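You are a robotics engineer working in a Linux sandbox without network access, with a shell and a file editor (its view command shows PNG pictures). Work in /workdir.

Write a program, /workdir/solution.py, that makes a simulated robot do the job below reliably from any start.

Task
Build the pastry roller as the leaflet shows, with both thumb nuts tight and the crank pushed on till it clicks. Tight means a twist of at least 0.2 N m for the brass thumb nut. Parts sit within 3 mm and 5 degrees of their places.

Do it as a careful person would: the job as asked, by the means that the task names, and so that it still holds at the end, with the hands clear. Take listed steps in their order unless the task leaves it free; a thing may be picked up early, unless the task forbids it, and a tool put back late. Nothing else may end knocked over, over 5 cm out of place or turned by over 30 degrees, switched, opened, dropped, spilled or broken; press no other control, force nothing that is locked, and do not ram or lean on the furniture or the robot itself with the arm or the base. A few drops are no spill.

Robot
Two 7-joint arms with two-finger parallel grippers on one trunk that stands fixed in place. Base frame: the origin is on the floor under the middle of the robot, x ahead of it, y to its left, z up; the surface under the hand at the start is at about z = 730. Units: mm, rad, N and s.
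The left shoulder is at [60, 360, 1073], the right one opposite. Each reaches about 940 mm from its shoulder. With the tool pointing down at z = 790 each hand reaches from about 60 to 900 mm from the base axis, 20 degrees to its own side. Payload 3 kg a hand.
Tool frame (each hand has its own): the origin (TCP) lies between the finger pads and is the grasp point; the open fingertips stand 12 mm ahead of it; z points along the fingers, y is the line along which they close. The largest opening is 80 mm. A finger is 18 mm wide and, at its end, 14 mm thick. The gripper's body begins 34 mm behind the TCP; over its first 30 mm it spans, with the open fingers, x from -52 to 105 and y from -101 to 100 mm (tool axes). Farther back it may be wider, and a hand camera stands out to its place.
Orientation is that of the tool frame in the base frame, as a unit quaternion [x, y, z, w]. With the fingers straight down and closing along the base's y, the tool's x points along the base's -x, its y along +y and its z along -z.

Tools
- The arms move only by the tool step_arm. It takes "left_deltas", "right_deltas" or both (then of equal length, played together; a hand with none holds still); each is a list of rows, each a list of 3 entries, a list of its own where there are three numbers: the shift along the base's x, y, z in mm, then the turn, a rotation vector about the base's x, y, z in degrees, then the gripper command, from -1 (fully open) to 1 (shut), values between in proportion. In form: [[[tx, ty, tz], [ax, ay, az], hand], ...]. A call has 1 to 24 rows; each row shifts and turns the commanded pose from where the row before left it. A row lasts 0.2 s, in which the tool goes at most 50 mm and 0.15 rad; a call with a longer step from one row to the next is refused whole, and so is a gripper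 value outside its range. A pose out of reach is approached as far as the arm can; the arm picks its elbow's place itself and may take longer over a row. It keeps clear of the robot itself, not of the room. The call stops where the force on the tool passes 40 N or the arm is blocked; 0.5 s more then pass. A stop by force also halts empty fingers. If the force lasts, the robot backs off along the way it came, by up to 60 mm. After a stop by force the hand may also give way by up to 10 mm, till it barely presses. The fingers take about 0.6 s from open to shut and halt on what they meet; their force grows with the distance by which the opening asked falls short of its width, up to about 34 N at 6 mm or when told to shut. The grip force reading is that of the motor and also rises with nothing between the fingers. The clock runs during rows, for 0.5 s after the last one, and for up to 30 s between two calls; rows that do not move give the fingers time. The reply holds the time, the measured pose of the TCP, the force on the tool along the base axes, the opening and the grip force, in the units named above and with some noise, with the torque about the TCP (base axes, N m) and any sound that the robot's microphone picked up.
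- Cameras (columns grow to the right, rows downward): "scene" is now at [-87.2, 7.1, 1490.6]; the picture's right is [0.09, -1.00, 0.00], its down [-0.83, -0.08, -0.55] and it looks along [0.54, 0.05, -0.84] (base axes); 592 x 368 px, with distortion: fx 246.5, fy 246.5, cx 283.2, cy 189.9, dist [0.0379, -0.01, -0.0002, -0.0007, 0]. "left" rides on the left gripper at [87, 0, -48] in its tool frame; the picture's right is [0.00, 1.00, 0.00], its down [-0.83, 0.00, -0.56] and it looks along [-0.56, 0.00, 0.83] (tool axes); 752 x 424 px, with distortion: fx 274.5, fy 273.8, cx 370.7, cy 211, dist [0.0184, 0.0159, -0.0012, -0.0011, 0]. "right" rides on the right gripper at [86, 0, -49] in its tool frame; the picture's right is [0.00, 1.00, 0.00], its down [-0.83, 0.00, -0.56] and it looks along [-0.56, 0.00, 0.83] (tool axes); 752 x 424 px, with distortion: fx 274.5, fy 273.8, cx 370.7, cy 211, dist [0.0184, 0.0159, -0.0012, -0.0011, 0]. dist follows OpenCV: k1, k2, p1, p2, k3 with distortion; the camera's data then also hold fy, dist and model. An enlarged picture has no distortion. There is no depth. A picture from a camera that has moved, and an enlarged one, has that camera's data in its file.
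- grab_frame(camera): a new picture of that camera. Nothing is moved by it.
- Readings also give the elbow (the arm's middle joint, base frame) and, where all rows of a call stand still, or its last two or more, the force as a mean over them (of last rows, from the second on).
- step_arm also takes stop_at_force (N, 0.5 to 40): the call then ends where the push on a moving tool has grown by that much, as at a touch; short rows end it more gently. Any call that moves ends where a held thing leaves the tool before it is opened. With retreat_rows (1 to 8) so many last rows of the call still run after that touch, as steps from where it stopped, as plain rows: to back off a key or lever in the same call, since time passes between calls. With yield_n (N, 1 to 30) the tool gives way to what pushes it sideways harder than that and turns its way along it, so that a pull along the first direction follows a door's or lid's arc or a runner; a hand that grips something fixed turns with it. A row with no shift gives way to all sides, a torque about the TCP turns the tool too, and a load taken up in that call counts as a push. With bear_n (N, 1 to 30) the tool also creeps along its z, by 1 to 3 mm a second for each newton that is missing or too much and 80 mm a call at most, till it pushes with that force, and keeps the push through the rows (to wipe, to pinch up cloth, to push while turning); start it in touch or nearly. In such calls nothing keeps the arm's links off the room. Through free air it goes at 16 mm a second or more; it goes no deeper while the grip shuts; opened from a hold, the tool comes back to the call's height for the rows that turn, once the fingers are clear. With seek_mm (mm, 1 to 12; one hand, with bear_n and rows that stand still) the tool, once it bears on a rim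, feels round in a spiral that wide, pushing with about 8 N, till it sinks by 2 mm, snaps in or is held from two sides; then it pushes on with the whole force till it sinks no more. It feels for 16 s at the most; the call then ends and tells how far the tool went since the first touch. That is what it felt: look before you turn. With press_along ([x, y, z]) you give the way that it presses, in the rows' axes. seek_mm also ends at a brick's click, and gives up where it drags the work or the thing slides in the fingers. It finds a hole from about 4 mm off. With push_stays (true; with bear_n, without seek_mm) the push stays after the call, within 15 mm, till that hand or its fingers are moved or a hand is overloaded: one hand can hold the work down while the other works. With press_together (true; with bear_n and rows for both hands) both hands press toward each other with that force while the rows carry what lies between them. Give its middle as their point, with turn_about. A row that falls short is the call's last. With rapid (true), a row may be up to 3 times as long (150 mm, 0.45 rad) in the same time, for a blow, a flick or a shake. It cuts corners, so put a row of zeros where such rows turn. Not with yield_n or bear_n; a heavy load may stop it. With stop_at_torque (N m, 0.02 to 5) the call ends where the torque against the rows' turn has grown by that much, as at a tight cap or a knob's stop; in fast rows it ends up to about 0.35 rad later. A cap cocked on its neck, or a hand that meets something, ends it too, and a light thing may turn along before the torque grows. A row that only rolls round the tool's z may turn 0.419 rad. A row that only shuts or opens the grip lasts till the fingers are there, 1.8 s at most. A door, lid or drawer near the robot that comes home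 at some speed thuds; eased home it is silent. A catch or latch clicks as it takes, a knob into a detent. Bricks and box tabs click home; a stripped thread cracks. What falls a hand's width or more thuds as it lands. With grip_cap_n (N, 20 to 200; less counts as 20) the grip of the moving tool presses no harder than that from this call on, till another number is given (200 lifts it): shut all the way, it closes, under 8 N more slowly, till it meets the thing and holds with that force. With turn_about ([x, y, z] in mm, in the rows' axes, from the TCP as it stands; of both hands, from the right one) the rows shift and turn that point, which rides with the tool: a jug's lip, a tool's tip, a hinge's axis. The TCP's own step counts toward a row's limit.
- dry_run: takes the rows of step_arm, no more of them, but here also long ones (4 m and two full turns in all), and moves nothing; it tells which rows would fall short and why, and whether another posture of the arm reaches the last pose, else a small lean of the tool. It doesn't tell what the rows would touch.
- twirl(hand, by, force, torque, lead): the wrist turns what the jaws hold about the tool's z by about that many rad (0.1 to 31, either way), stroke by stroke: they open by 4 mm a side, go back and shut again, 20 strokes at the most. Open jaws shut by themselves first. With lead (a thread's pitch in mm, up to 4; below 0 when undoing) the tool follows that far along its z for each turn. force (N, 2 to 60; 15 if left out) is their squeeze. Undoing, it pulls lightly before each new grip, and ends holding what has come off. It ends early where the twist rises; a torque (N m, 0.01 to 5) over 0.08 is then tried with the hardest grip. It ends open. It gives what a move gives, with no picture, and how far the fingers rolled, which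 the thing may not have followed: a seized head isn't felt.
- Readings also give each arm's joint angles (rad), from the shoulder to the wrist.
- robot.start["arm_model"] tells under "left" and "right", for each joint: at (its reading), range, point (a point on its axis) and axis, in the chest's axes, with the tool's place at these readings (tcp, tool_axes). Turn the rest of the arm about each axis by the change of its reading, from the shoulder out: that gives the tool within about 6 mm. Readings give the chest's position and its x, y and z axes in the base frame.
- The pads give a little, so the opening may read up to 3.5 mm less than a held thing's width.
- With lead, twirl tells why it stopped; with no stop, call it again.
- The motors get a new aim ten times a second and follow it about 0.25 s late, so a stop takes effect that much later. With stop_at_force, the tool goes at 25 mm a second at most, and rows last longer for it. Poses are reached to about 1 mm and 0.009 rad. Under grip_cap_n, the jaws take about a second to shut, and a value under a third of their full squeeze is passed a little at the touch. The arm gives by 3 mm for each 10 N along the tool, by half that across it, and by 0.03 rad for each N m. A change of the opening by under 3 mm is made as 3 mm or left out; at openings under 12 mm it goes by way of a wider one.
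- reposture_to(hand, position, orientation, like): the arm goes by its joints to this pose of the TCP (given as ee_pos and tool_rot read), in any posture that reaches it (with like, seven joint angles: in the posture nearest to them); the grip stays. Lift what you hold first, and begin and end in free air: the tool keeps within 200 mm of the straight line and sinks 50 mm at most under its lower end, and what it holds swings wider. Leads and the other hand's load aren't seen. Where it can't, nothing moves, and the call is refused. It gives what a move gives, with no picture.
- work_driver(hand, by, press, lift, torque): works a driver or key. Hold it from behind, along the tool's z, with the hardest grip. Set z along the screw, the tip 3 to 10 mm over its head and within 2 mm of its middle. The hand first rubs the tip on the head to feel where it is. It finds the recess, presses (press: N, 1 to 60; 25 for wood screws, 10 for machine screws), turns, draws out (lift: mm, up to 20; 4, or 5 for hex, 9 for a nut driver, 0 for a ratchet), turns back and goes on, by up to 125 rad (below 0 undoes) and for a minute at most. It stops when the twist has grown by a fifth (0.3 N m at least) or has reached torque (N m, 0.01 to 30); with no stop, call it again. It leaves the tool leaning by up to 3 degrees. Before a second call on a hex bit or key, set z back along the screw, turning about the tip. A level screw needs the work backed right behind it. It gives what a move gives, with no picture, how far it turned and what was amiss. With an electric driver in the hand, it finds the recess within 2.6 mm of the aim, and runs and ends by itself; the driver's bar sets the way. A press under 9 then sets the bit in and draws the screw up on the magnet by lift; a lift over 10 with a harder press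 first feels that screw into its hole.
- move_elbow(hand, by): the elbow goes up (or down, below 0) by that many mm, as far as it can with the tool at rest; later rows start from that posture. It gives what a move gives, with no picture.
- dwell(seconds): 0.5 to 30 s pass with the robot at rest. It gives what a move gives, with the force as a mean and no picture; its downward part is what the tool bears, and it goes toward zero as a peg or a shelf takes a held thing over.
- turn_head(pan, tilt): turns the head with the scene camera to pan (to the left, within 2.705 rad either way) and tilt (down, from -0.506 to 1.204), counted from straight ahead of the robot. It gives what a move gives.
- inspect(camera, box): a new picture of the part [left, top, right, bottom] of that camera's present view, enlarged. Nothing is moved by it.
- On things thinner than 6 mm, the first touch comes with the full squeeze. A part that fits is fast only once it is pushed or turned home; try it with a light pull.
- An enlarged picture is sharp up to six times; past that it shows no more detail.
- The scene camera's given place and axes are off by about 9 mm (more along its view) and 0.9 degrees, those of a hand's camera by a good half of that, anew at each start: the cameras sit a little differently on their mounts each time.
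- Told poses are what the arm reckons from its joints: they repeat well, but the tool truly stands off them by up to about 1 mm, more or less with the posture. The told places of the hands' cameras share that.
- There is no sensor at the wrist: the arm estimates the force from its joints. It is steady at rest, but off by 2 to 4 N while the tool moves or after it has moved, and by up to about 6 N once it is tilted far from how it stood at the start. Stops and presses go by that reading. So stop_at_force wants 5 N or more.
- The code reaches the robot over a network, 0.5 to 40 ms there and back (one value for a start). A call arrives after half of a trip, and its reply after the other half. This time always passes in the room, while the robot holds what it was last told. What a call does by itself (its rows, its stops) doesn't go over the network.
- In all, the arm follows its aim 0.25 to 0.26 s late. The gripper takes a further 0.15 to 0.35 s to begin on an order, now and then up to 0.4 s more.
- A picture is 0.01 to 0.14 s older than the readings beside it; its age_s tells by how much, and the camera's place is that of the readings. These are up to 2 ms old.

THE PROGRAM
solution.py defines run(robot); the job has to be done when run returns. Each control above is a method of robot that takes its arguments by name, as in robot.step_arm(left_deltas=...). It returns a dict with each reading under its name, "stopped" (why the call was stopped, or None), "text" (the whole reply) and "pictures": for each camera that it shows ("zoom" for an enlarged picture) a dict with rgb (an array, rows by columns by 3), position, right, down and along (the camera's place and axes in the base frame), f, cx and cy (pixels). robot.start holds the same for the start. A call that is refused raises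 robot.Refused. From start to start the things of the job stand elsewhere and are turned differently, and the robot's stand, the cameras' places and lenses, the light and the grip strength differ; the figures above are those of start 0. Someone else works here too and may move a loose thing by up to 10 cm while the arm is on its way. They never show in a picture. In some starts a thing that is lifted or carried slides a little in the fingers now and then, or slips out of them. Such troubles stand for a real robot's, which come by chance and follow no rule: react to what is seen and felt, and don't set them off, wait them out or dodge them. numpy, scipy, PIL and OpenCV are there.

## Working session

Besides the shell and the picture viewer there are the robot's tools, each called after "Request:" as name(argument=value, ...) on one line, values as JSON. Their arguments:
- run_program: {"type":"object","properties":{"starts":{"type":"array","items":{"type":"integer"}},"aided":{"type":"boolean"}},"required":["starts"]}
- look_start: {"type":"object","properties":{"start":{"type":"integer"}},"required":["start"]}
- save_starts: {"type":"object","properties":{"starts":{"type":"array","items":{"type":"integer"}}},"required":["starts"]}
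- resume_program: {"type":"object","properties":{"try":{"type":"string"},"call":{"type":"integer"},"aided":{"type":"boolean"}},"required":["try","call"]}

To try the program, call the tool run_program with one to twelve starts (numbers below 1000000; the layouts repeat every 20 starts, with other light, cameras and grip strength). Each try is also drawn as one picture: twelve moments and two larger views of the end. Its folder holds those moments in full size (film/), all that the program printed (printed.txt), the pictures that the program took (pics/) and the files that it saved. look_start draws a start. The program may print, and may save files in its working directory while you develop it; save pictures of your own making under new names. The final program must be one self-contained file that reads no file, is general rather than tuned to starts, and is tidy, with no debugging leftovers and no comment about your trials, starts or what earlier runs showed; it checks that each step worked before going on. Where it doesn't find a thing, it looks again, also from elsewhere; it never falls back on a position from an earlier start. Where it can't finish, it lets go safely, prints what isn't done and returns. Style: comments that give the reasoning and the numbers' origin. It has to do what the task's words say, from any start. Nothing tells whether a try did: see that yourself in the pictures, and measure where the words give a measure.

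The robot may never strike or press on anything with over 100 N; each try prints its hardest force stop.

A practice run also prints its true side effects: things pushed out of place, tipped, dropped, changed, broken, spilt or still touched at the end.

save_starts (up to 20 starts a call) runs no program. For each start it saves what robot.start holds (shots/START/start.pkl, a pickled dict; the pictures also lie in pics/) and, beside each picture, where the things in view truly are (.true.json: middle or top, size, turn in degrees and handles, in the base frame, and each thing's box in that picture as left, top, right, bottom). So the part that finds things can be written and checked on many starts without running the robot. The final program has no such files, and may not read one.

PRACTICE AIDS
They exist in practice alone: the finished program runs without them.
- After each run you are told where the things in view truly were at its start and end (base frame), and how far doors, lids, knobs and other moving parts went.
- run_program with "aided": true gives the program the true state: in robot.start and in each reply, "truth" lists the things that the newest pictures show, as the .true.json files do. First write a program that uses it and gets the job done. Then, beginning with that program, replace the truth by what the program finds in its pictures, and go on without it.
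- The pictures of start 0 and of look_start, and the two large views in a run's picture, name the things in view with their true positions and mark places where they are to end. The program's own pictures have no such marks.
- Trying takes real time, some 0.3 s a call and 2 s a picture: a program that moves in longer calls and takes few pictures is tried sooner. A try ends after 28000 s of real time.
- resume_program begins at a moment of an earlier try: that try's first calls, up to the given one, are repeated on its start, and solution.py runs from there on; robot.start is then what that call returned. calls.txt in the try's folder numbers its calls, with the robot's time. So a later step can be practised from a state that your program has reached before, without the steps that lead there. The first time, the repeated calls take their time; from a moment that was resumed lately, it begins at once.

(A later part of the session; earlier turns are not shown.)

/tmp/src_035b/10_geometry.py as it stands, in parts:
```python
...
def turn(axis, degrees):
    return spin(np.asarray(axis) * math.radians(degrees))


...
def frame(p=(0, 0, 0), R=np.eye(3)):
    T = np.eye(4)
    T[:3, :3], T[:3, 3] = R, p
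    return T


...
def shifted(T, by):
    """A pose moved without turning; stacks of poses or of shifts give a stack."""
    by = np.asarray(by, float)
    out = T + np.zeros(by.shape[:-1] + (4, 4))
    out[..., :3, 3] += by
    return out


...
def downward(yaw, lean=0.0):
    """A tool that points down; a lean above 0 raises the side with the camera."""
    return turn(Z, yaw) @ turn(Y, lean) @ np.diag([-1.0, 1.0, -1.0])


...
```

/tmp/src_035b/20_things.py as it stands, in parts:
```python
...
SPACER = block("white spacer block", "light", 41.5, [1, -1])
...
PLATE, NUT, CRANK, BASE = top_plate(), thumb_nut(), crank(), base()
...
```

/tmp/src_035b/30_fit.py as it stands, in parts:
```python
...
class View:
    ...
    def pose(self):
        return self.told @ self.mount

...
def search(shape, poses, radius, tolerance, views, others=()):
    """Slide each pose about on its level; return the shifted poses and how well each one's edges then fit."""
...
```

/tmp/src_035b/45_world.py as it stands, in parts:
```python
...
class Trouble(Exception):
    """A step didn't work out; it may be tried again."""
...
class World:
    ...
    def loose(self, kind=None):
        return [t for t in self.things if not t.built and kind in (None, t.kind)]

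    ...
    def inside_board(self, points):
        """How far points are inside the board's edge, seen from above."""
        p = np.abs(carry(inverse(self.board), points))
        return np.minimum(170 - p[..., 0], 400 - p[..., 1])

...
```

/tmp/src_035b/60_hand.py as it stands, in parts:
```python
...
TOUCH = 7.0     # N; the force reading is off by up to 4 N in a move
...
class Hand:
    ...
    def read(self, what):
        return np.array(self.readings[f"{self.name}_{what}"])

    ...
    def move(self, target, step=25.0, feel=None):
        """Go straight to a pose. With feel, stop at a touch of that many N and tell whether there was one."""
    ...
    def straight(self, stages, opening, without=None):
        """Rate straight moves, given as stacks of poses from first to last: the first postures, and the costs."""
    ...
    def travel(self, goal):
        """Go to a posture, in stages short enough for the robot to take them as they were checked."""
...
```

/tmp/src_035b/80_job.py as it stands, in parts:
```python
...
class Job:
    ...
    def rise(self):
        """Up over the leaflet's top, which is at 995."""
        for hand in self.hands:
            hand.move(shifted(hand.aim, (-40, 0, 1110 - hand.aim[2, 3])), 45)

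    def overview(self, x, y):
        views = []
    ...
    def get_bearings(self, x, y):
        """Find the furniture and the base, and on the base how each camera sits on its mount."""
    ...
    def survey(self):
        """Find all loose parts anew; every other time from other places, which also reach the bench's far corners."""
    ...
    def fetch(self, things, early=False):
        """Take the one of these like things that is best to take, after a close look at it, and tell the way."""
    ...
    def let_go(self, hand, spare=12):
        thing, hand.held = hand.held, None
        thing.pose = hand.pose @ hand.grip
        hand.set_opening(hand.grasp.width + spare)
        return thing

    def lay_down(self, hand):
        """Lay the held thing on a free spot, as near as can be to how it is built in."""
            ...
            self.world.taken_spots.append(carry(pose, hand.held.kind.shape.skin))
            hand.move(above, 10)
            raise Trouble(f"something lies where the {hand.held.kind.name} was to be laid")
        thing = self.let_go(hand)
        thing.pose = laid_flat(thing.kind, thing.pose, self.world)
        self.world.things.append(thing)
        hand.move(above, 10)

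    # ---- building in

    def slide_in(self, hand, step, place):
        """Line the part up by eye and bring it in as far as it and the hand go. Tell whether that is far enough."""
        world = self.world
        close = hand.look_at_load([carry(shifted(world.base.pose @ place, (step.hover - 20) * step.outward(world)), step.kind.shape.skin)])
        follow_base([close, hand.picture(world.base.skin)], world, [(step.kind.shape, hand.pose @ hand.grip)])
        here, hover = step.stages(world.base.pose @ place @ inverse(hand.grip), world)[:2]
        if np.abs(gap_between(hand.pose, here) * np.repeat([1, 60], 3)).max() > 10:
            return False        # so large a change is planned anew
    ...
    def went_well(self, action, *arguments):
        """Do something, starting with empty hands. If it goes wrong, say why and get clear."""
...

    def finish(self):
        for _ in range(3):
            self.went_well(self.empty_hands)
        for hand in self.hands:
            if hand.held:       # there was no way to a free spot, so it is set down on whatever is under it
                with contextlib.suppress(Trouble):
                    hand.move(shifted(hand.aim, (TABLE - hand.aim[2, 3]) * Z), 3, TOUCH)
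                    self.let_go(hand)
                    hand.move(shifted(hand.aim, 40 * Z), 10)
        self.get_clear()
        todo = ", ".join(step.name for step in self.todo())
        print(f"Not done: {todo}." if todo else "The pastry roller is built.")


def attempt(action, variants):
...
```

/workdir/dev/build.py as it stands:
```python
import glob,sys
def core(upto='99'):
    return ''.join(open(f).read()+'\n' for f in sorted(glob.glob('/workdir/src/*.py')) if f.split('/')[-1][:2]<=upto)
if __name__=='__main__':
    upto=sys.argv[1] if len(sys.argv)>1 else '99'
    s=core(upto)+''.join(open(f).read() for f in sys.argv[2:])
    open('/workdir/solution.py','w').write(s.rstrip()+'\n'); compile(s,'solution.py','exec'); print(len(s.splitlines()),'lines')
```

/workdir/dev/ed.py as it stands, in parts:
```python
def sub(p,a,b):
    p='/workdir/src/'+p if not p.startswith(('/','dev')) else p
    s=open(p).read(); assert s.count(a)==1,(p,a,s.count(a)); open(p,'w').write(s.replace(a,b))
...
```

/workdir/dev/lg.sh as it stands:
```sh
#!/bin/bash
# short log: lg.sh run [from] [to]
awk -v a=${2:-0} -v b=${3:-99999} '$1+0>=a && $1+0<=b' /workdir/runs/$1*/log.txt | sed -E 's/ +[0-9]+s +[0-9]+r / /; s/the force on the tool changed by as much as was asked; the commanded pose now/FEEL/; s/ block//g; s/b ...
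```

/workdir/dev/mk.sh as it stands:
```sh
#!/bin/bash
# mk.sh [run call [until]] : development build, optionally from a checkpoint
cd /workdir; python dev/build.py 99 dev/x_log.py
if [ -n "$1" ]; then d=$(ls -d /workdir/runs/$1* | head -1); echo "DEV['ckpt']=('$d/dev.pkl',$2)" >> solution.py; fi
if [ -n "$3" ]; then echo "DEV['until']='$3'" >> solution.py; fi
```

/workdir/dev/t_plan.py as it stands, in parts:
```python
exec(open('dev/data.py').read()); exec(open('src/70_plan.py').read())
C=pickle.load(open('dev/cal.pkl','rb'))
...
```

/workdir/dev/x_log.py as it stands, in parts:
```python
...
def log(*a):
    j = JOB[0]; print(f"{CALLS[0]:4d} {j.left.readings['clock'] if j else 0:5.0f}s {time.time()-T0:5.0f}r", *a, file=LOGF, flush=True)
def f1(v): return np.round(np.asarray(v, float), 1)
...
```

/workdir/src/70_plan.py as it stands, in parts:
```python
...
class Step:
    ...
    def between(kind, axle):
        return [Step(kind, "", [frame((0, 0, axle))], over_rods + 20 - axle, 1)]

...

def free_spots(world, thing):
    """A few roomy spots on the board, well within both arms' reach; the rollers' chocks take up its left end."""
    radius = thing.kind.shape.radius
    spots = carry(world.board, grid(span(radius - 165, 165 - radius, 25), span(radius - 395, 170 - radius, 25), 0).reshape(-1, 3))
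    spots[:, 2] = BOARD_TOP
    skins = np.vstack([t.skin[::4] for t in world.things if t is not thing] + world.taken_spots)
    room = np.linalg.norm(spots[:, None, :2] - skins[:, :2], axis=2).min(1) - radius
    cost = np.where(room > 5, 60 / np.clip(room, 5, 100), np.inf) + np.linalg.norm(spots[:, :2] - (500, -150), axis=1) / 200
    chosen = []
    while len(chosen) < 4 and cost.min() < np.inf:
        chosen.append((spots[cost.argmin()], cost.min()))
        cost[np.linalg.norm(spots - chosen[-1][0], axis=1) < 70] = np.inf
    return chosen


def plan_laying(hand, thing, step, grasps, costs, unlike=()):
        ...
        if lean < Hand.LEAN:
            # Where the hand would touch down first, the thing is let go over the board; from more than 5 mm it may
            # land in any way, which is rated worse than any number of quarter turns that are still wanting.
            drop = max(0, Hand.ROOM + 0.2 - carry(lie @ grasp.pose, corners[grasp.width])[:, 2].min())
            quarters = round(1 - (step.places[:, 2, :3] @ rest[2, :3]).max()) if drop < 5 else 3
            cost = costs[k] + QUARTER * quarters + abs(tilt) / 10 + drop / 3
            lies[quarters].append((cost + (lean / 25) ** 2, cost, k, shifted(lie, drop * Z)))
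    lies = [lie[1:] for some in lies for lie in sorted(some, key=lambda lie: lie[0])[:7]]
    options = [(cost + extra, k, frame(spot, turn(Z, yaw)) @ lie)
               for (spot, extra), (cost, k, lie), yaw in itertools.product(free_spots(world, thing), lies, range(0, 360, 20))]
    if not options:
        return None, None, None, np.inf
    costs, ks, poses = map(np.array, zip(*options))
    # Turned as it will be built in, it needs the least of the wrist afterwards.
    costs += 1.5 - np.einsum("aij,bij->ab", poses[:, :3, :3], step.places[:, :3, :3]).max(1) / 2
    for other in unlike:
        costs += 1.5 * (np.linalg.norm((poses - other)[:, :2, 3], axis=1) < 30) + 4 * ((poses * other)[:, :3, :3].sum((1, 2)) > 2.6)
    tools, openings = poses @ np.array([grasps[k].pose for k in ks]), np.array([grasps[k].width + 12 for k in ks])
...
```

```bash
cd /workdir; python - <<'EOF'
import glob,re,numpy as np
tot=0; n=0
for f in sorted(glob.glob('runs/0[23]*/log.txt')):
    L=open(f).read().splitlines(); base=None; taken=None; n+=1
    for i,l in enumerate(L):
        m=re.search(r'calibrate \[(.*?)\]',l)
        if m: base=np.array(m.group(1).split(),float)
        if ' taken ' in l: taken=int(l.split()[0]); tot+=1
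        if 'SLIP' in l and base is not None:
            v=[np.array(x.split(),float) for x in re.findall(r'\[(.*?)\]',l)]
            t=l.split('SLIP')[1].split()
            print(f[5:17],t[0][:6],t[2][:5],'call+',int(l.split()[0])-(taken or 0),*[(x-base).round().astype(int) for x in v])
print(n,tot)
EOF
grep -h -A1 "changed by as much" runs/03[456]*/log.txt | grep -v "^--" | sed -E 's/ +[0-9]+s +[0-9]+r / /; s/the force on the tool changed by as much as was asked; the commanded pose now/FEEL/; s/ +/ /g' | cut -c1-170 | head -50
```

```text
026_start48/ repost top call+ 2 [-160  181  169] [-88  50 175]
026_start48/ repost crank call+ 1 [  49 -295   60] [  49 -295  161]
026_start48/ step_a crank call+ 54 [  19 -256   17] [  20 -264   49]
026_start48/ repost crank call+ 13 [   0 -120  192] [  11 -156  234]
026_start49/ repost bronz call+ 2 [-112 -263  168] [ -67 -207  175]
026_start49/ repost thumb call+ 2 [-179 -205  164] [-59 -29 167]
026_start64/ repost bronz call+ 1 [118 -18  68] [117 -18 169]
027_start66/ repost thumb call+ 1 [  79 -318   64] [  79 -318   64]
027_start66/ repost thumb call+ 1 [ -72 -224   65] [ -71 -225  158]
027_start66/ step_a thumb call+ 45 [  99 -303   17] [ 117 -289   56]
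027_start66/ step_a thumb call+ 25 [  22 -205   19] [  21 -206   48]
027_start67/ repost crank call+ 2 [  53 -296  160] [   9 -133  189]
027_start71/ repost thumb call+ 2 [ 132 -370  165] [ 119 -286  167]
027_start71/ repost thumb call+ 1 [-189 -320   64] [-185 -321  112]
027_start71/ repost thumb call+ 2 [-130 -180  163] [-130 -181  182]
027_start75/ repost black call+ 1 [  46 -211   67] [  46 -211  168]
030_start67/ repost bronz call+ 2 [  92 -406  168] [ 109 -151  175]
030_start67/ step_a bronz call+ 60 [ -32 -318   24] [ -33 -318   61]
030_start67/ step_a bronz call+ 19 [ 101 -182   18] [ 101 -181   64]
030_start67/ step_a bronz call+ 2 [ 103 -183   50] [ 102 -183   49]
031_start100 step_a white call+ 31 [-136   45   37] [-135   45   78]
031_start102 repost bronz call+ 1 [ 113 -228   69] [ 114 -229  170]
031_start105 repost white call+ 2 [ 130 -350  181] [ 103 -248  182]
031_start105 repost white call+ 1 [ 103 -168   83] [ 104 -167  179]
031_start105 repost thumb call+ 1 [ -11 -463   55] [  -6 -464  130]
032_start212 step_a bronz call+ 8 [  0  72 164] [  2  73 135]
034_start122 repost black call+ 3 [  24 -278  191] [  26 -197  184]
034_start124 repost bronz call+ 1 [122 -17  68] [122 -15 166]
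035_start126 repost bronz call+ 2 [ 160 -323  204] [ 151 -210  198]
035_start129 repost white call+ 2 [-177 -179  181] [-144 -160  186]
035_start129 repost thumb call+ 1 [ 164 -399   56] [ 160 -397  148]
035_start129 step_a thumb call+ 90 [ 239 -366   12] [ 220 -374   47]
036_start310 repost white call+ 1 [-136 -154   83] [-136 -154   83]
036_start310 repost black call+ 2 [   2 -368  167] [  23 -230  170]
036_start310 repost crank call+ 2 [  16 -196  162] [ -85 -287  188]
101 1157
 337 * step_arm right stopped in row 15 (right hand): FEEL [624.5 75.6 894.8] [-0.2 0. 0.2] 
 338 * step_arm right stopped in row 4 (right hand): it sank and bears again, or is held from two sides; the commanded pose is now t [623.6 76.7 855.5] [-2.6 -1.5 1.3] 
 393 * step_arm right stopped in row 15 (right hand): FEEL [646.6 -63.7 890.3] [-0.2 -2.7 -0.7] 
 394 * step_arm right stopped in row 4 (right hand): it sank and bears again, or is held from two sides; the commanded pose is now t [646. -63.6 880.6] [-0.5 -1.1 1.1] 
 445 * step_arm right stopped in row 19 (right hand): FEEL [605.4 76.7 881.3] [-1.1 -1.8 -0.9] 
 446 load [-0.2 0.5 0.3] [ 0.2 0.4 -0. ] edges 0.69 fits 1 w 25.0
 95 * step_arm right stopped in row 11 (right hand): FEEL [ 445.8 -197.6 758. ] [ 0.4 1.4 -0.7] 
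 97 laid [ 445.8 -197.6 748. ]
 150 * step_arm right stopped in row 15 (right hand): FEEL [426.7 -14.9 895.7] [0.8 4. 1.4] 
 151 * step_arm right stopped in row 4 (right hand): it sank and bears again, or is held from two sides; the commanded pose is now t [425.6 -14. 841. ] [-1.7 1.4 0.6] 
 373 * step_arm left stopped in row 18 (left hand): FEEL l [444.2 -12.3 882.1] [ 0.9 -1.2 0.5] 
 374 load [-0.8 0.2 -0. ] [-0.1 0.1 0. ] edges 0.74 fits 1 w 25.3
 418 * step_arm right stopped in row 19 (right hand): FEEL [405.9 126.4 883.4] [-0.9 2. 2.7] 
 419 load [-0.2 0.1 0.5] [ 0.1 0.9 -0. ] edges 0.75 fits 1 w 25.0
 94 * step_arm left stopped in row 14 (left hand): FEEL l [525.1 75.5 896.5] [ 1.5 1.3 -1.2] 
 95 * step_arm left stopped in row 4 (left hand): it sank and bears again, or is held from two sides; the commanded pose is now th [526.5 76.7 825.6] [ 0.3 -1.2 0.8] 
 206 * step_arm right stopped in row 15 (right hand): FEEL [526.6 -63. 910.4] [-2.7 0.8 -0.3] 
 207 * step_arm right stopped in row 4 (right hand): it sank and bears again, or is held from two sides; the commanded pose is now t [525.7 -63.1 843. ] [-1.1 0.4 -0.3] 
 262 * step_arm left stopped in row 15 (left hand): FEEL l [524.7 75.7 894.6] [-1.1 0.3 0.4] 
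 265 load [ 0.2 0. -0.2] [-0.3 0.5 -0.1] edges 0.70 fits 1 w 17.6
 394 * step_arm right stopped in row 15 (right hand): FEEL [545.1 -62.9 891.2] [-1.2 0. -1.3] 
 395 * step_arm right stopped in row 4 (right hand): it sank and bears again, or is held from two sides; the commanded pose is now t [544.8 -62.8 882.1] [-1.1 -0.5 0.7] 
 441 * step_arm left stopped in row 20 (left hand): FEEL l [503.8 77. 882. ] [-1.1 -2. -0.3] 
 442 load [-0. -0.2 -0.4] [-0.3 0.7 0. ] edges 0.72 fits 1 w 25.0
 95 * step_arm right stopped in row 13 (right hand): FEEL [526.5 -63.6 896.5] [-1.6 -1.9 -0.6] 
 96 * step_arm right stopped in row 4 (right hand): it sank and bears again, or is held from two sides; the commanded pose is now t [524.3 -63.7 825.9] [ 1.5 -1.4 -0.3] 
 129 * step_arm left stopped in row 14 (left hand): FEEL l [524.8 77.1 894.9] [ 0.1 0.1 -1. ] 
 132 load [ 0.3 0.3 -0.1] [-0.1 -0.4 0.1] edges 0.74 fits 1 w 18.0
 185 * step_arm right stopped in row 14 (right hand): FEEL [525.8 -62.2 910.7] [-2.2 -1.2 -1.7] 
 188 load [-0.1 -0.2 0.2] [-0.3 -0.6 0.3] edges 0.81 fits 1 w 17.7
 327 * step_arm right stopped in row 14 (right hand): FEEL [525.4 -62.4 894.6] [-2.2 -1.2 -0.6] 
 328 * step_arm right stopped in row 4 (right hand): it sank and bears again, or is held from two sides; the commanded pose is now t [523.2 -62.6 855.3] [ 0.3 -3.8 0.2] 
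 388 * step_arm right stopped in row 15 (right hand): FEEL [525.5 9.3 896. ] [ 0.5 -0.5 -2. ] 
 389 * step_arm right stopped in row 4 (right hand): it sank and bears again, or is held from two sides; the commanded pose is now t [525.1 9.5 874. ] [ 1.1 -1.1 0.2] 
 417 * step_arm left stopped in row 23 (left hand): FEEL l [503.9 77.9 882.4] [-2.2 1.5 -1.7] 
 418 load [ 0.4 -0.1 -0.2] [-0.3 -0. 0. ] edges 0.76 fits 1 w 24.6
 473 * step_arm right stopped in row 19 (right hand): FEEL [544.7 -61.9 880.3] [ 4.4 -1.1 -0.3] 
 474 load [ 0.5 0.1 -0.2] [-0.3 1. 0.1] edges 0.73 fits 1 w 24.6
 98 * step_arm right stopped in row 14 (right hand): FEEL [476.6 -13.2 895.2] [ 0. 0. -0.9] 
 99 * step_arm right stopped in row 4 (right hand): it sank and bears again, or is held from two sides; the commanded pose is now t [475.2 -13.5 825.9] [0.7 1.1 1.9] 
 183 * step_arm left stopped in row 14 (left hand): FEEL l [475.3 -12.4 911.9] [ 0.3 -0.5 1.4] 
 184 * step_arm left stopped in row 4 (left hand): it sank and bears again, or is held from two sides; the commanded pose is now th [474.2 -12.8 843.2] [-0.5 -0.3 1.8] 
 269 * step_arm left stopped in row 14 (left hand): FEEL l [475.1 -13.7 894.6] [ 0.2 -1.1 0.4] 
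 270 * step_arm left stopped in row 4 (left hand): it sank and bears again, or is held from two sides; the commanded pose is now th [474.3 -13.2 855.4] [-0.2 -0.2 2.2] 
 355 * step_arm right stopped in row 18 (right hand): FEEL [494.9 -13.3 882.5] [-0.6 1. 2.6] 
 356 load [-0. -0.2 0.7] [ 0. 0.2 -0. ] edges 0.74 fits 1 w 24.8
 395 * step_arm right stopped in row 19 (right hand): FEEL [456.3 125.6 882.2] [-1.3 0.4 1.7] 
 396 load [-0. 0.2 0.2] [-0.2 0.3 0. ] edges 0.73 fits 1 w 24.8
 426 * step_arm right stopped in row 12 (right hand): FEEL [ 374.7 -281.2 759.9] [ 0.9 -0.5 0.4] 
 428 !! TROUBLE in take the fingers met something beside the crank
```

```bash
cd /workdir; cat /tmp/start.txt; for s in 303 313 310 311; do echo "== $s"; W=150 bash dev/lg.sh 036_start$s | grep -E "twirl|hangs|ROUGH|TROUBLE" | sed -E 's/\* twirl (left|right) /T /' | cut -c1-130 | head -34; done; tail -c 900 runs/036_start310/twirls.txt
```

```text
== 303
 289 !! TROUBLE in seat the black was dropped
 346 taken w 57.6 look edges 0.81 ROUGH [0. -3.6 -0.] [-0.7 -0. 0.3]
 407 !! TROUBLE in seat the thumb nut was dropped
 464 twirl 18.85 [494.8 -13. 878.] [0.3 -0.4 0.9] 15 [-0.1 0.2 0.1]
 468 twirl 15.708 [494.7 -13.7 875.] [-0.2 -1.7 1.2] 30 [0.2 0. 0.2]
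 472 T the twist at the wrist rose to the torque asked for [494.5 -13.2 874.2] [0.7 -1.2 1.2] 3.211
 495 !! TROUBLE in seat the thumb nut was dropped
 590 twirl 18.85 [455.1 126.7 879.6] [-0.5 -0.8 0.3] 15 [-0. 0.1 0.1]
 594 twirl 15.708 [455. 127. 875.7] [-0.1 -2.1 1.7] 15 [0.1 0.1 0.2]
 598 T the twist at the wrist rose to the torque asked for [455. 127. 873.9] [0.1 -0.3 1.2] 3.211
 619 !! TROUBLE in seat the crank was dropped
 657 taken w 6.1 look edges 0.64 ROUGH [1. 10. 0.1] [14. -0.1 1.7]
 724 sought crank [0.3 0.5 0.8] edges 0.47 [724] hangs 7.8
 726 sought crank [0.3 0.5 1.] edges 0.54 [726] hangs 7.4
 740 sought crank [-0.4 0. 0.5] edges 0.71 [740] hangs 0.3
== 313
 83 !! TROUBLE in take the bronze doesn't lie as it did
 142 !! TROUBLE in seat the bronze was dropped
 348 !! TROUBLE in seat the black was dropped
 457 !! TROUBLE in seat the top plate was dropped
 493 taken w 13.7 look edges 0.79 ROUGH [1.2 -0. -0.] [0.6 6.5 -1.7]
 531 !! TROUBLE in seat the thumb nut was dropped
 603 twirl 18.5 [544.9 -63.9 878.4] [-0.2 -0.9 -0.5] 15 [0.1 -0.2 -0.2]
 607 twirl 15.708 [544.9 -63.9 874.6] [-0.5 -1.2 0.1] 15 [0.2 -0.2 -0.1]
 611 T the twist at the wrist rose to the torque asked for [545.1 -64.1 874.4] [-0.2 -1.1 -0.9] 3.63
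 631 !! TROUBLE in seat the thumb nut was dropped
 669 taken w 19.9 look edges 0.65 ROUGH [-0. 0.3 -0.9] [21.1 6.7 1.3]
 736 twirl 19.024 [505.6 75.6 877.8] [-0.6 -1.1 0.1] 15 [0. -0.2 -0.1]
 740 twirl 15.708 [505.6 76.3 875.1] [-1.5 -0.9 -0.9] 15 [0.1 -0.4 -0.1]
 744 T the twist at the wrist rose to the torque asked for [505.7 76.2 874.5] [-0.5 -1. -0.8] 3.211
 764 !! TROUBLE in seat the crank was dropped
 816 !! TROUBLE in take the fingers met something beside the crank
 904 sought crank [1.7 0.6 0.3] edges 0.60 [904] hangs 4.7
 906 sought crank [1.9 0.8 0.1] edges 0.60 [906] hangs 4.6
 918 sought crank [0.5 0.9 1.1] edges 0.70 [918] hangs 3.6
 926 sought crank [0.5 0.8 0.9] edges 0.69 [926] hangs 1.2
== 310
 180 !! TROUBLE in seat the white was dropped
 262 !! TROUBLE in seat the white has slipped out
 392 !! TROUBLE in seat the black has slipped out
 479 !! TROUBLE in seat the black was dropped
 632 !! TROUBLE in seat the thumb nut was dropped
 709 twirl 19.024 [554.8 126.5 879.5] [-0.1 -2.6 0.6] 15 [0.4 0. -0.1]
 713 twirl 15.708 [554.2 126.9 875.2] [1.2 -1. 2.] 15 [0.3 0.1 0.1]
 717 T the twist at the wrist rose to the torque asked for [554.3 128. 875.7] [-0.5 -1.3 0.4] 6.318
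 768 !! TROUBLE in seat the thumb nut was dropped
 821 twirl 18.85 [594.9 -13.5 879.8] [0.7 -2.4 1.4] 15 [-0.1 0.1 -0.]
 825 twirl 15.708 [594.3 -12.3 876.2] [-0.5 -1.4 1.3] 15 [0. -0.2 -0.1]
 829 twirl 12.566 [594.6 -12.7 874.5] [0.3 0.8 0.] 30 [-0.2 -0.1 -0.1]
 833 T the twist at the wrist rose to the torque asked for [595.1 -13.3 875.] [-0.6 0.1 0.7] 1.03
 856 !! TROUBLE in seat the crank was dropped
 913 !! TROUBLE in lay_down the crank has slipped out
 991 sought crank [-0.4 0.8 0.3] edges 0.59 [991] hangs 150.3
 993 sought crank [0. 0.6 0.2] edges 0.66 [993] hangs 6.5
1005 sought crank [0.1 0.5 0.5] edges 0.68 [1005] hangs 3.8
1013 sought crank [0.2 0.6 0.5] edges 0.70 [1013] hangs 1.6
== 311
 116 !! TROUBLE in take the bronze doesn't lie as it did
 240 !! TROUBLE in seat the white was dropped
 448 !! TROUBLE in seat the top plate was dropped
 540 !! TROUBLE in seat the thumb nut was dropped
 599 twirl 18.85 [645.1 -63.4 878.4] [0.6 0.3 0.4] 15 [0.2 0.1 0.]
 603 twirl 15.708 [645. -63.6 876.3] [1. 0.4 1.6] 15 [-0. 0.1 0.2]
 607 T the twist at the wrist rose to the torque asked for [644.9 -63.2 874.7] [0.1 -0.1 1.4] 3.211
 630 !! TROUBLE in seat the thumb nut was dropped
 682 !! TROUBLE in advance no thumb nut was found
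 711 !! TROUBLE in advance no thumb nut was found
 762 !! TROUBLE in advance no thumb nut was found
 791 !! TROUBLE in advance no thumb nut was found
 837 !! TROUBLE in plan no hand can get at the thumb nut
 845 !! TROUBLE in examine the thumb nut isn't seen clearly where it was
 875 !! TROUBLE in advance no thumb nut was found
 921 !! TROUBLE in plan no hand can get at the thumb nut
 929 !! TROUBLE in examine the thumb nut isn't seen clearly where it was
 959 !! TROUBLE in advance no thumb nut was found
1010 !! TROUBLE in advance no thumb nut was found
1039 !! TROUBLE in advance no thumb nut was found
1090 !! TROUBLE in advance no thumb nut was found
1119 !! TROUBLE in advance no thumb nut was found
1170 !! TROUBLE in advance no thumb nut was found
1194 !! TROUBLE in plan no hand can get at the thumb nut
1203 !! TROUBLE in examine the thumb nut isn't seen clearly where it was
1256 !! TROUBLE in advance no thumb nut was found
1280 !! TROUBLE in plan no hand can get at the thumb nut
1289 !! TROUBLE in examine the thumb nut isn't seen clearly where it was
1342 !! TROUBLE in advance no thumb nut was found
1371 !! TROUBLE in advance no thumb nut was found
1423 !! TROUBLE in advance no thumb nut was found
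1452 !! TROUBLE in advance no thumb nut was found
1503 !! TROUBLE in advance no thumb nut was found
12.566
strokes: 8
833 clock: 1804.9
left_ee_pos: [389.3, 420.1, 1200.2]
left_tool_rot: [0.001, 1.0, 0.0, 0.002]
left_ft_force: [0.4, -2.1, 0.1]
left_mean force: [0.39, -2.18, 0.01]
left_wrist_torque: [0.25, -0.02, 0.08]
left_width: 37.4
left_gripper_force: 0.0
left_joint angles: [-0.18, -0.714, -0.002, 2.393, 0.0, 1.459, -0.182]
left_elbow: [-82.0, 334.1, 1366.1]
right_ee_pos: [595.1, -13.3, 875.0]
right_tool_rot: [-0.158, 0.987, 0.0, 0.001]
right_ft_force: [-0.6, 0.1, 0.7]
right_mean force: [-0.59, 0.09, 0.72]
right_wrist_torque: [-0.19, -0.07, -0.1]
right_width: 38.7
right_gripper_force: 0.1
right_joint angles: [0.754, 0.524, -0.192, 1.876, 0.14, 0.752, 0.169]
right_elbow: [237.1, -215.1, 1306.1]
chest position: [0.2, 0.1, 1073.1]
chest axes: [[1.0, 0.0, 0.0], [0.0, 1.0, 0.0], [0.0, 0.0, 1.0]]
fingers rolled: 1.03
strokes: 4
stopped: the twist at the wrist rose to the torque asked for
```

```bash
cd /workdir; export OMP_NUM_THREADS=1; cat > /tmp/e2.py <<'EOF'
exec(open('/workdir/dev/ed.py').read())
sub('70_plan.py','''def free_spots(world, thing):
    """A few roomy spots on the board, well within both arms' reach; the rollers' chocks take up its left end."""
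    radius = thing.kind.shape.radius
''','''def free_spots(world, radius, without=None):
    """A few roomy spots on the board, well within both arms' reach; the rollers' chocks take up its left end."""
''')
sub('70_plan.py','for t in world.things if t is not thing] + world.taken_spots','for t in world.things if t is not without] + world.taken_spots')
sub('70_plan.py','''    options = [(cost + extra, k, frame(spot, turn(Z, yaw)) @ lie)
               for (spot, extra), (cost, k, lie), yaw in itertools.product(free_spots(world, thing), lies, range(0, 360, 20))]''','''    spots = free_spots(world, kind.shape.radius, thing)
    options = [(cost + extra, k, frame(spot, turn(Z, yaw)) @ lie)
               for (spot, extra), (cost, k, lie), yaw in itertools.product(spots, lies, range(0, 360, 20))]''')
sub('80_job.py','''    # ---- building in
''','''    def set_down(self, hand):
        """For a thing that may hang in any way: lower it over the board till it touches. It has then to be looked for anew."""
        world = self.world
        world.taken_spots.clear()
        tools = np.array([frame(spot + 15 * Z, downward(yaw)) for spot, _ in free_spots(world, 20) for yaw in range(0, 360, 30)])
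        # The longest part hangs down by 190 mm at the most; it may topple, so the board's middle is best.
        q, cost = hand.straight([shifted(tools, up * Z) for up in (200, 100, 50, 0)], 80)
        k = (cost - world.inside_board(tools[:, :3, 3]) / 40).argmin()
        if cost[k] == np.inf:
            raise Trouble(f"there is nowhere to set the {hand.held.kind.name} down")
        hand.travel(q[k])
        above = hand.aim
        hand.move(tools[k], 3, TOUCH)
        self.let_go(hand, 30)
        hand.move(above, 10)

    # ---- building in
''')
sub('80_job.py','''        for hand in self.hands:
            if hand.held:
                self.lay_down(hand)
''','''        for hand in self.hands:
            attempt(lambda lay: hand.held and lay(hand), [(self.lay_down,), (self.lay_down,), (self.set_down,)])
''')
between('80_job.py','    def finish(self):','        todo = ", "','''    def finish(self):
        for _ in range(3):
            self.went_well(self.get_clear)
''')
EOF
python /tmp/e2.py; sed -n '/    def went_well/,$p' src/80_job.py; grep -n "free_spots" dev/*.py src/*.py | cut -c1-120; ps aux | grep t_reach | head -3; cat /tmp/start.txt
```

```text
    def went_well(self, action, *arguments):
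        """Do something, starting with empty hands. If it goes wrong, say why and get clear."""
        try:
            self.empty_hands()
            action(*arguments)
            return True
        except Trouble as why:
            print(f"Trying again: {why}.")
            self.get_clear()
            return False

    def empty_hands(self):
        for hand in self.hands:
            attempt(lambda lay: hand.held and lay(hand), [(self.lay_down,), (self.lay_down,), (self.set_down,)])

    def get_clear(self):
        for hand in self.hands:
            hand.get_clear()

    def build(self):
        self.rise()
        attempt(self.get_bearings, ((450, 200), (400, 120), (520, 280)))
        for _ in range(4):
            if self.went_well(self.make_room):
                break
        for kind in (steps[0].kind for steps in self.groups):
            for _ in range(25):
                if self.world.knocks > 4:
                    raise Trouble("the hands keep running into something that the pictures don't show")
                if self.todo(kind):
                    self.went_well(self.advance, kind)
            if self.todo(kind):
                return

    def finish(self):
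        for _ in range(3):
            self.went_well(self.get_clear)
        todo = ", ".join(step.name for step in self.todo())
        print(f"Not done: {todo}." if todo else "The pastry roller is built.")


def attempt(action, variants):
    for arguments in variants:
        try:
            return action(*arguments)
        except Trouble as why:
            last = why
            print(f"Trying again: {why}.")
    raise last


def run(robot):
    job = Job(robot)
    try:
        job.build()
    except Trouble as why:
        print(f"Giving up: {why}.")
    job.finish()
src/70_plan.py:197:def free_spots(world, radius, without=None):
src/70_plan.py:232:    spots = free_spots(world, kind.shape.radius, thing)
src/80_job.py:149:        tools = np.array([frame(spot + 15 * Z, downward(yaw)) for spot, _ in free_spots(world, 20) for
agent     5619  0.0  0.0   4320  2656 ?        S    09:54   0:00 grep t_reach
```

```bash
cd /workdir; export OMP_NUM_THREADS=1; python - <<'EOF'
exec(open('/workdir/dev/ed.py').read())
sub('80_job.py','''    def finish(self):
''','''    def finish(self):
        """Put down what is still held, take the hands away and tell what is left to do."""
''')
EOF
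cat > dev/x_set.py <<'EOF'

def build(self):
    self.rise(); self.get_bearings(450, 200); self.survey()
    for kind in (PLATE, NUT, SPACER, CRANK):
        way = self.fetch(self.world.loose(kind)[:1], True); h = way.hand
        self.set_down(h); log('set down', kind.name, f1(h.pose[:3, 3]), 'board', f1(self.world.board[:3, 3]))
        self.survey()
Job.build = build
EOF
python dev/build.py 99 dev/x_log.py dev/x_set.py
(timeout 5000 python dev/t_reach.py start "range(0,100)" > /tmp/start.txt 2>&1) > /dev/null 2>&1 &
```

```text
2190 lines
```

Request:
run_program(starts=[309], aided=true)

```text
start 309: the program ran to its end; ended at 488 s after 259 calls; force stops 0; side effects: none; picture: runs/037_start309/film.png
truly, at the start (base frame, mm): bronze seat block middle [564.0, -208.0, 752.0], turned -150.0 degrees; bronze seat block middle [821.0, -264.0, 751.0], turned -131.0 degrees; white spacer block middle [780.0, -40.0, 759.0], turned 76.0 degrees; white spacer block middle [500.0, -122.0, 759.0], turned -156.0 degrees; black cover block middle [677.0, -74.0, 751.0], turned -58.0 degrees; black cover block middle [722.0, -369.0, 750.0], turned 53.0 degrees; wooden roller middle [761.0, 312.0, 758.0], turned 180.0 degrees; steel drive roller middle [671.0, 301.0, 758.0], turned 180.0 degrees; red top plate middle [548.0, 36.0, 750.0], turned -83.0 degrees; brass thumb nut middle [489.0, -297.0, 748.0], turned -92.0 degrees; brass thumb nut middle [836.0, -342.0, 743.0], turned 93.0 degrees; roller crank middle [571.0, -291.0, 749.0], turned 0.0 degrees; roller base middle [675.0, 57.0, 806.0], turned -90.0 degrees; green prep board middle [645.0, 37.0, 737.0], turned -90.0 degrees
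truly, at the end (base frame, mm): bronze seat block middle [564.0, -208.0, 752.0], turned -150.0 degrees; bronze seat block middle [821.0, -264.0, 751.0], turned -131.0 degrees; white spacer block middle [780.0, -40.0, 759.0], turned 76.0 degrees; white spacer block middle [498.0, -137.0, 759.0], turned 60.0 degrees; black cover block middle [677.0, -74.0, 751.0], turned -58.0 degrees; black cover block middle [722.0, -369.0, 750.0], turned 53.0 degrees; wooden roller middle [761.0, 312.0, 758.0], turned 180.0 degrees; steel drive roller middle [671.0, 301.0, 758.0], turned 180.0 degrees; red top plate middle [669.0, -190.0, 750.0], turned -60.0 degrees; brass thumb nut middle [548.0, -64.0, 748.0], turned -85.0 degrees; brass thumb nut middle [836.0, -342.0, 743.0], turned 93.0 degrees; roller crank middle [571.0, -291.0, 749.0], turned 0.0 degrees
Giving up: no hand can get at the crank.
Not done: left bronze seat block, right bronze seat block, wooden roller, left white spacer block, right white spacer block, steel roller, left black cover block, right black cover block, top plate, left thumb nut, right thumb nut, crank.
```

```bash
cd /workdir; bash dev/mk.sh
```

```text
2182 lines
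```

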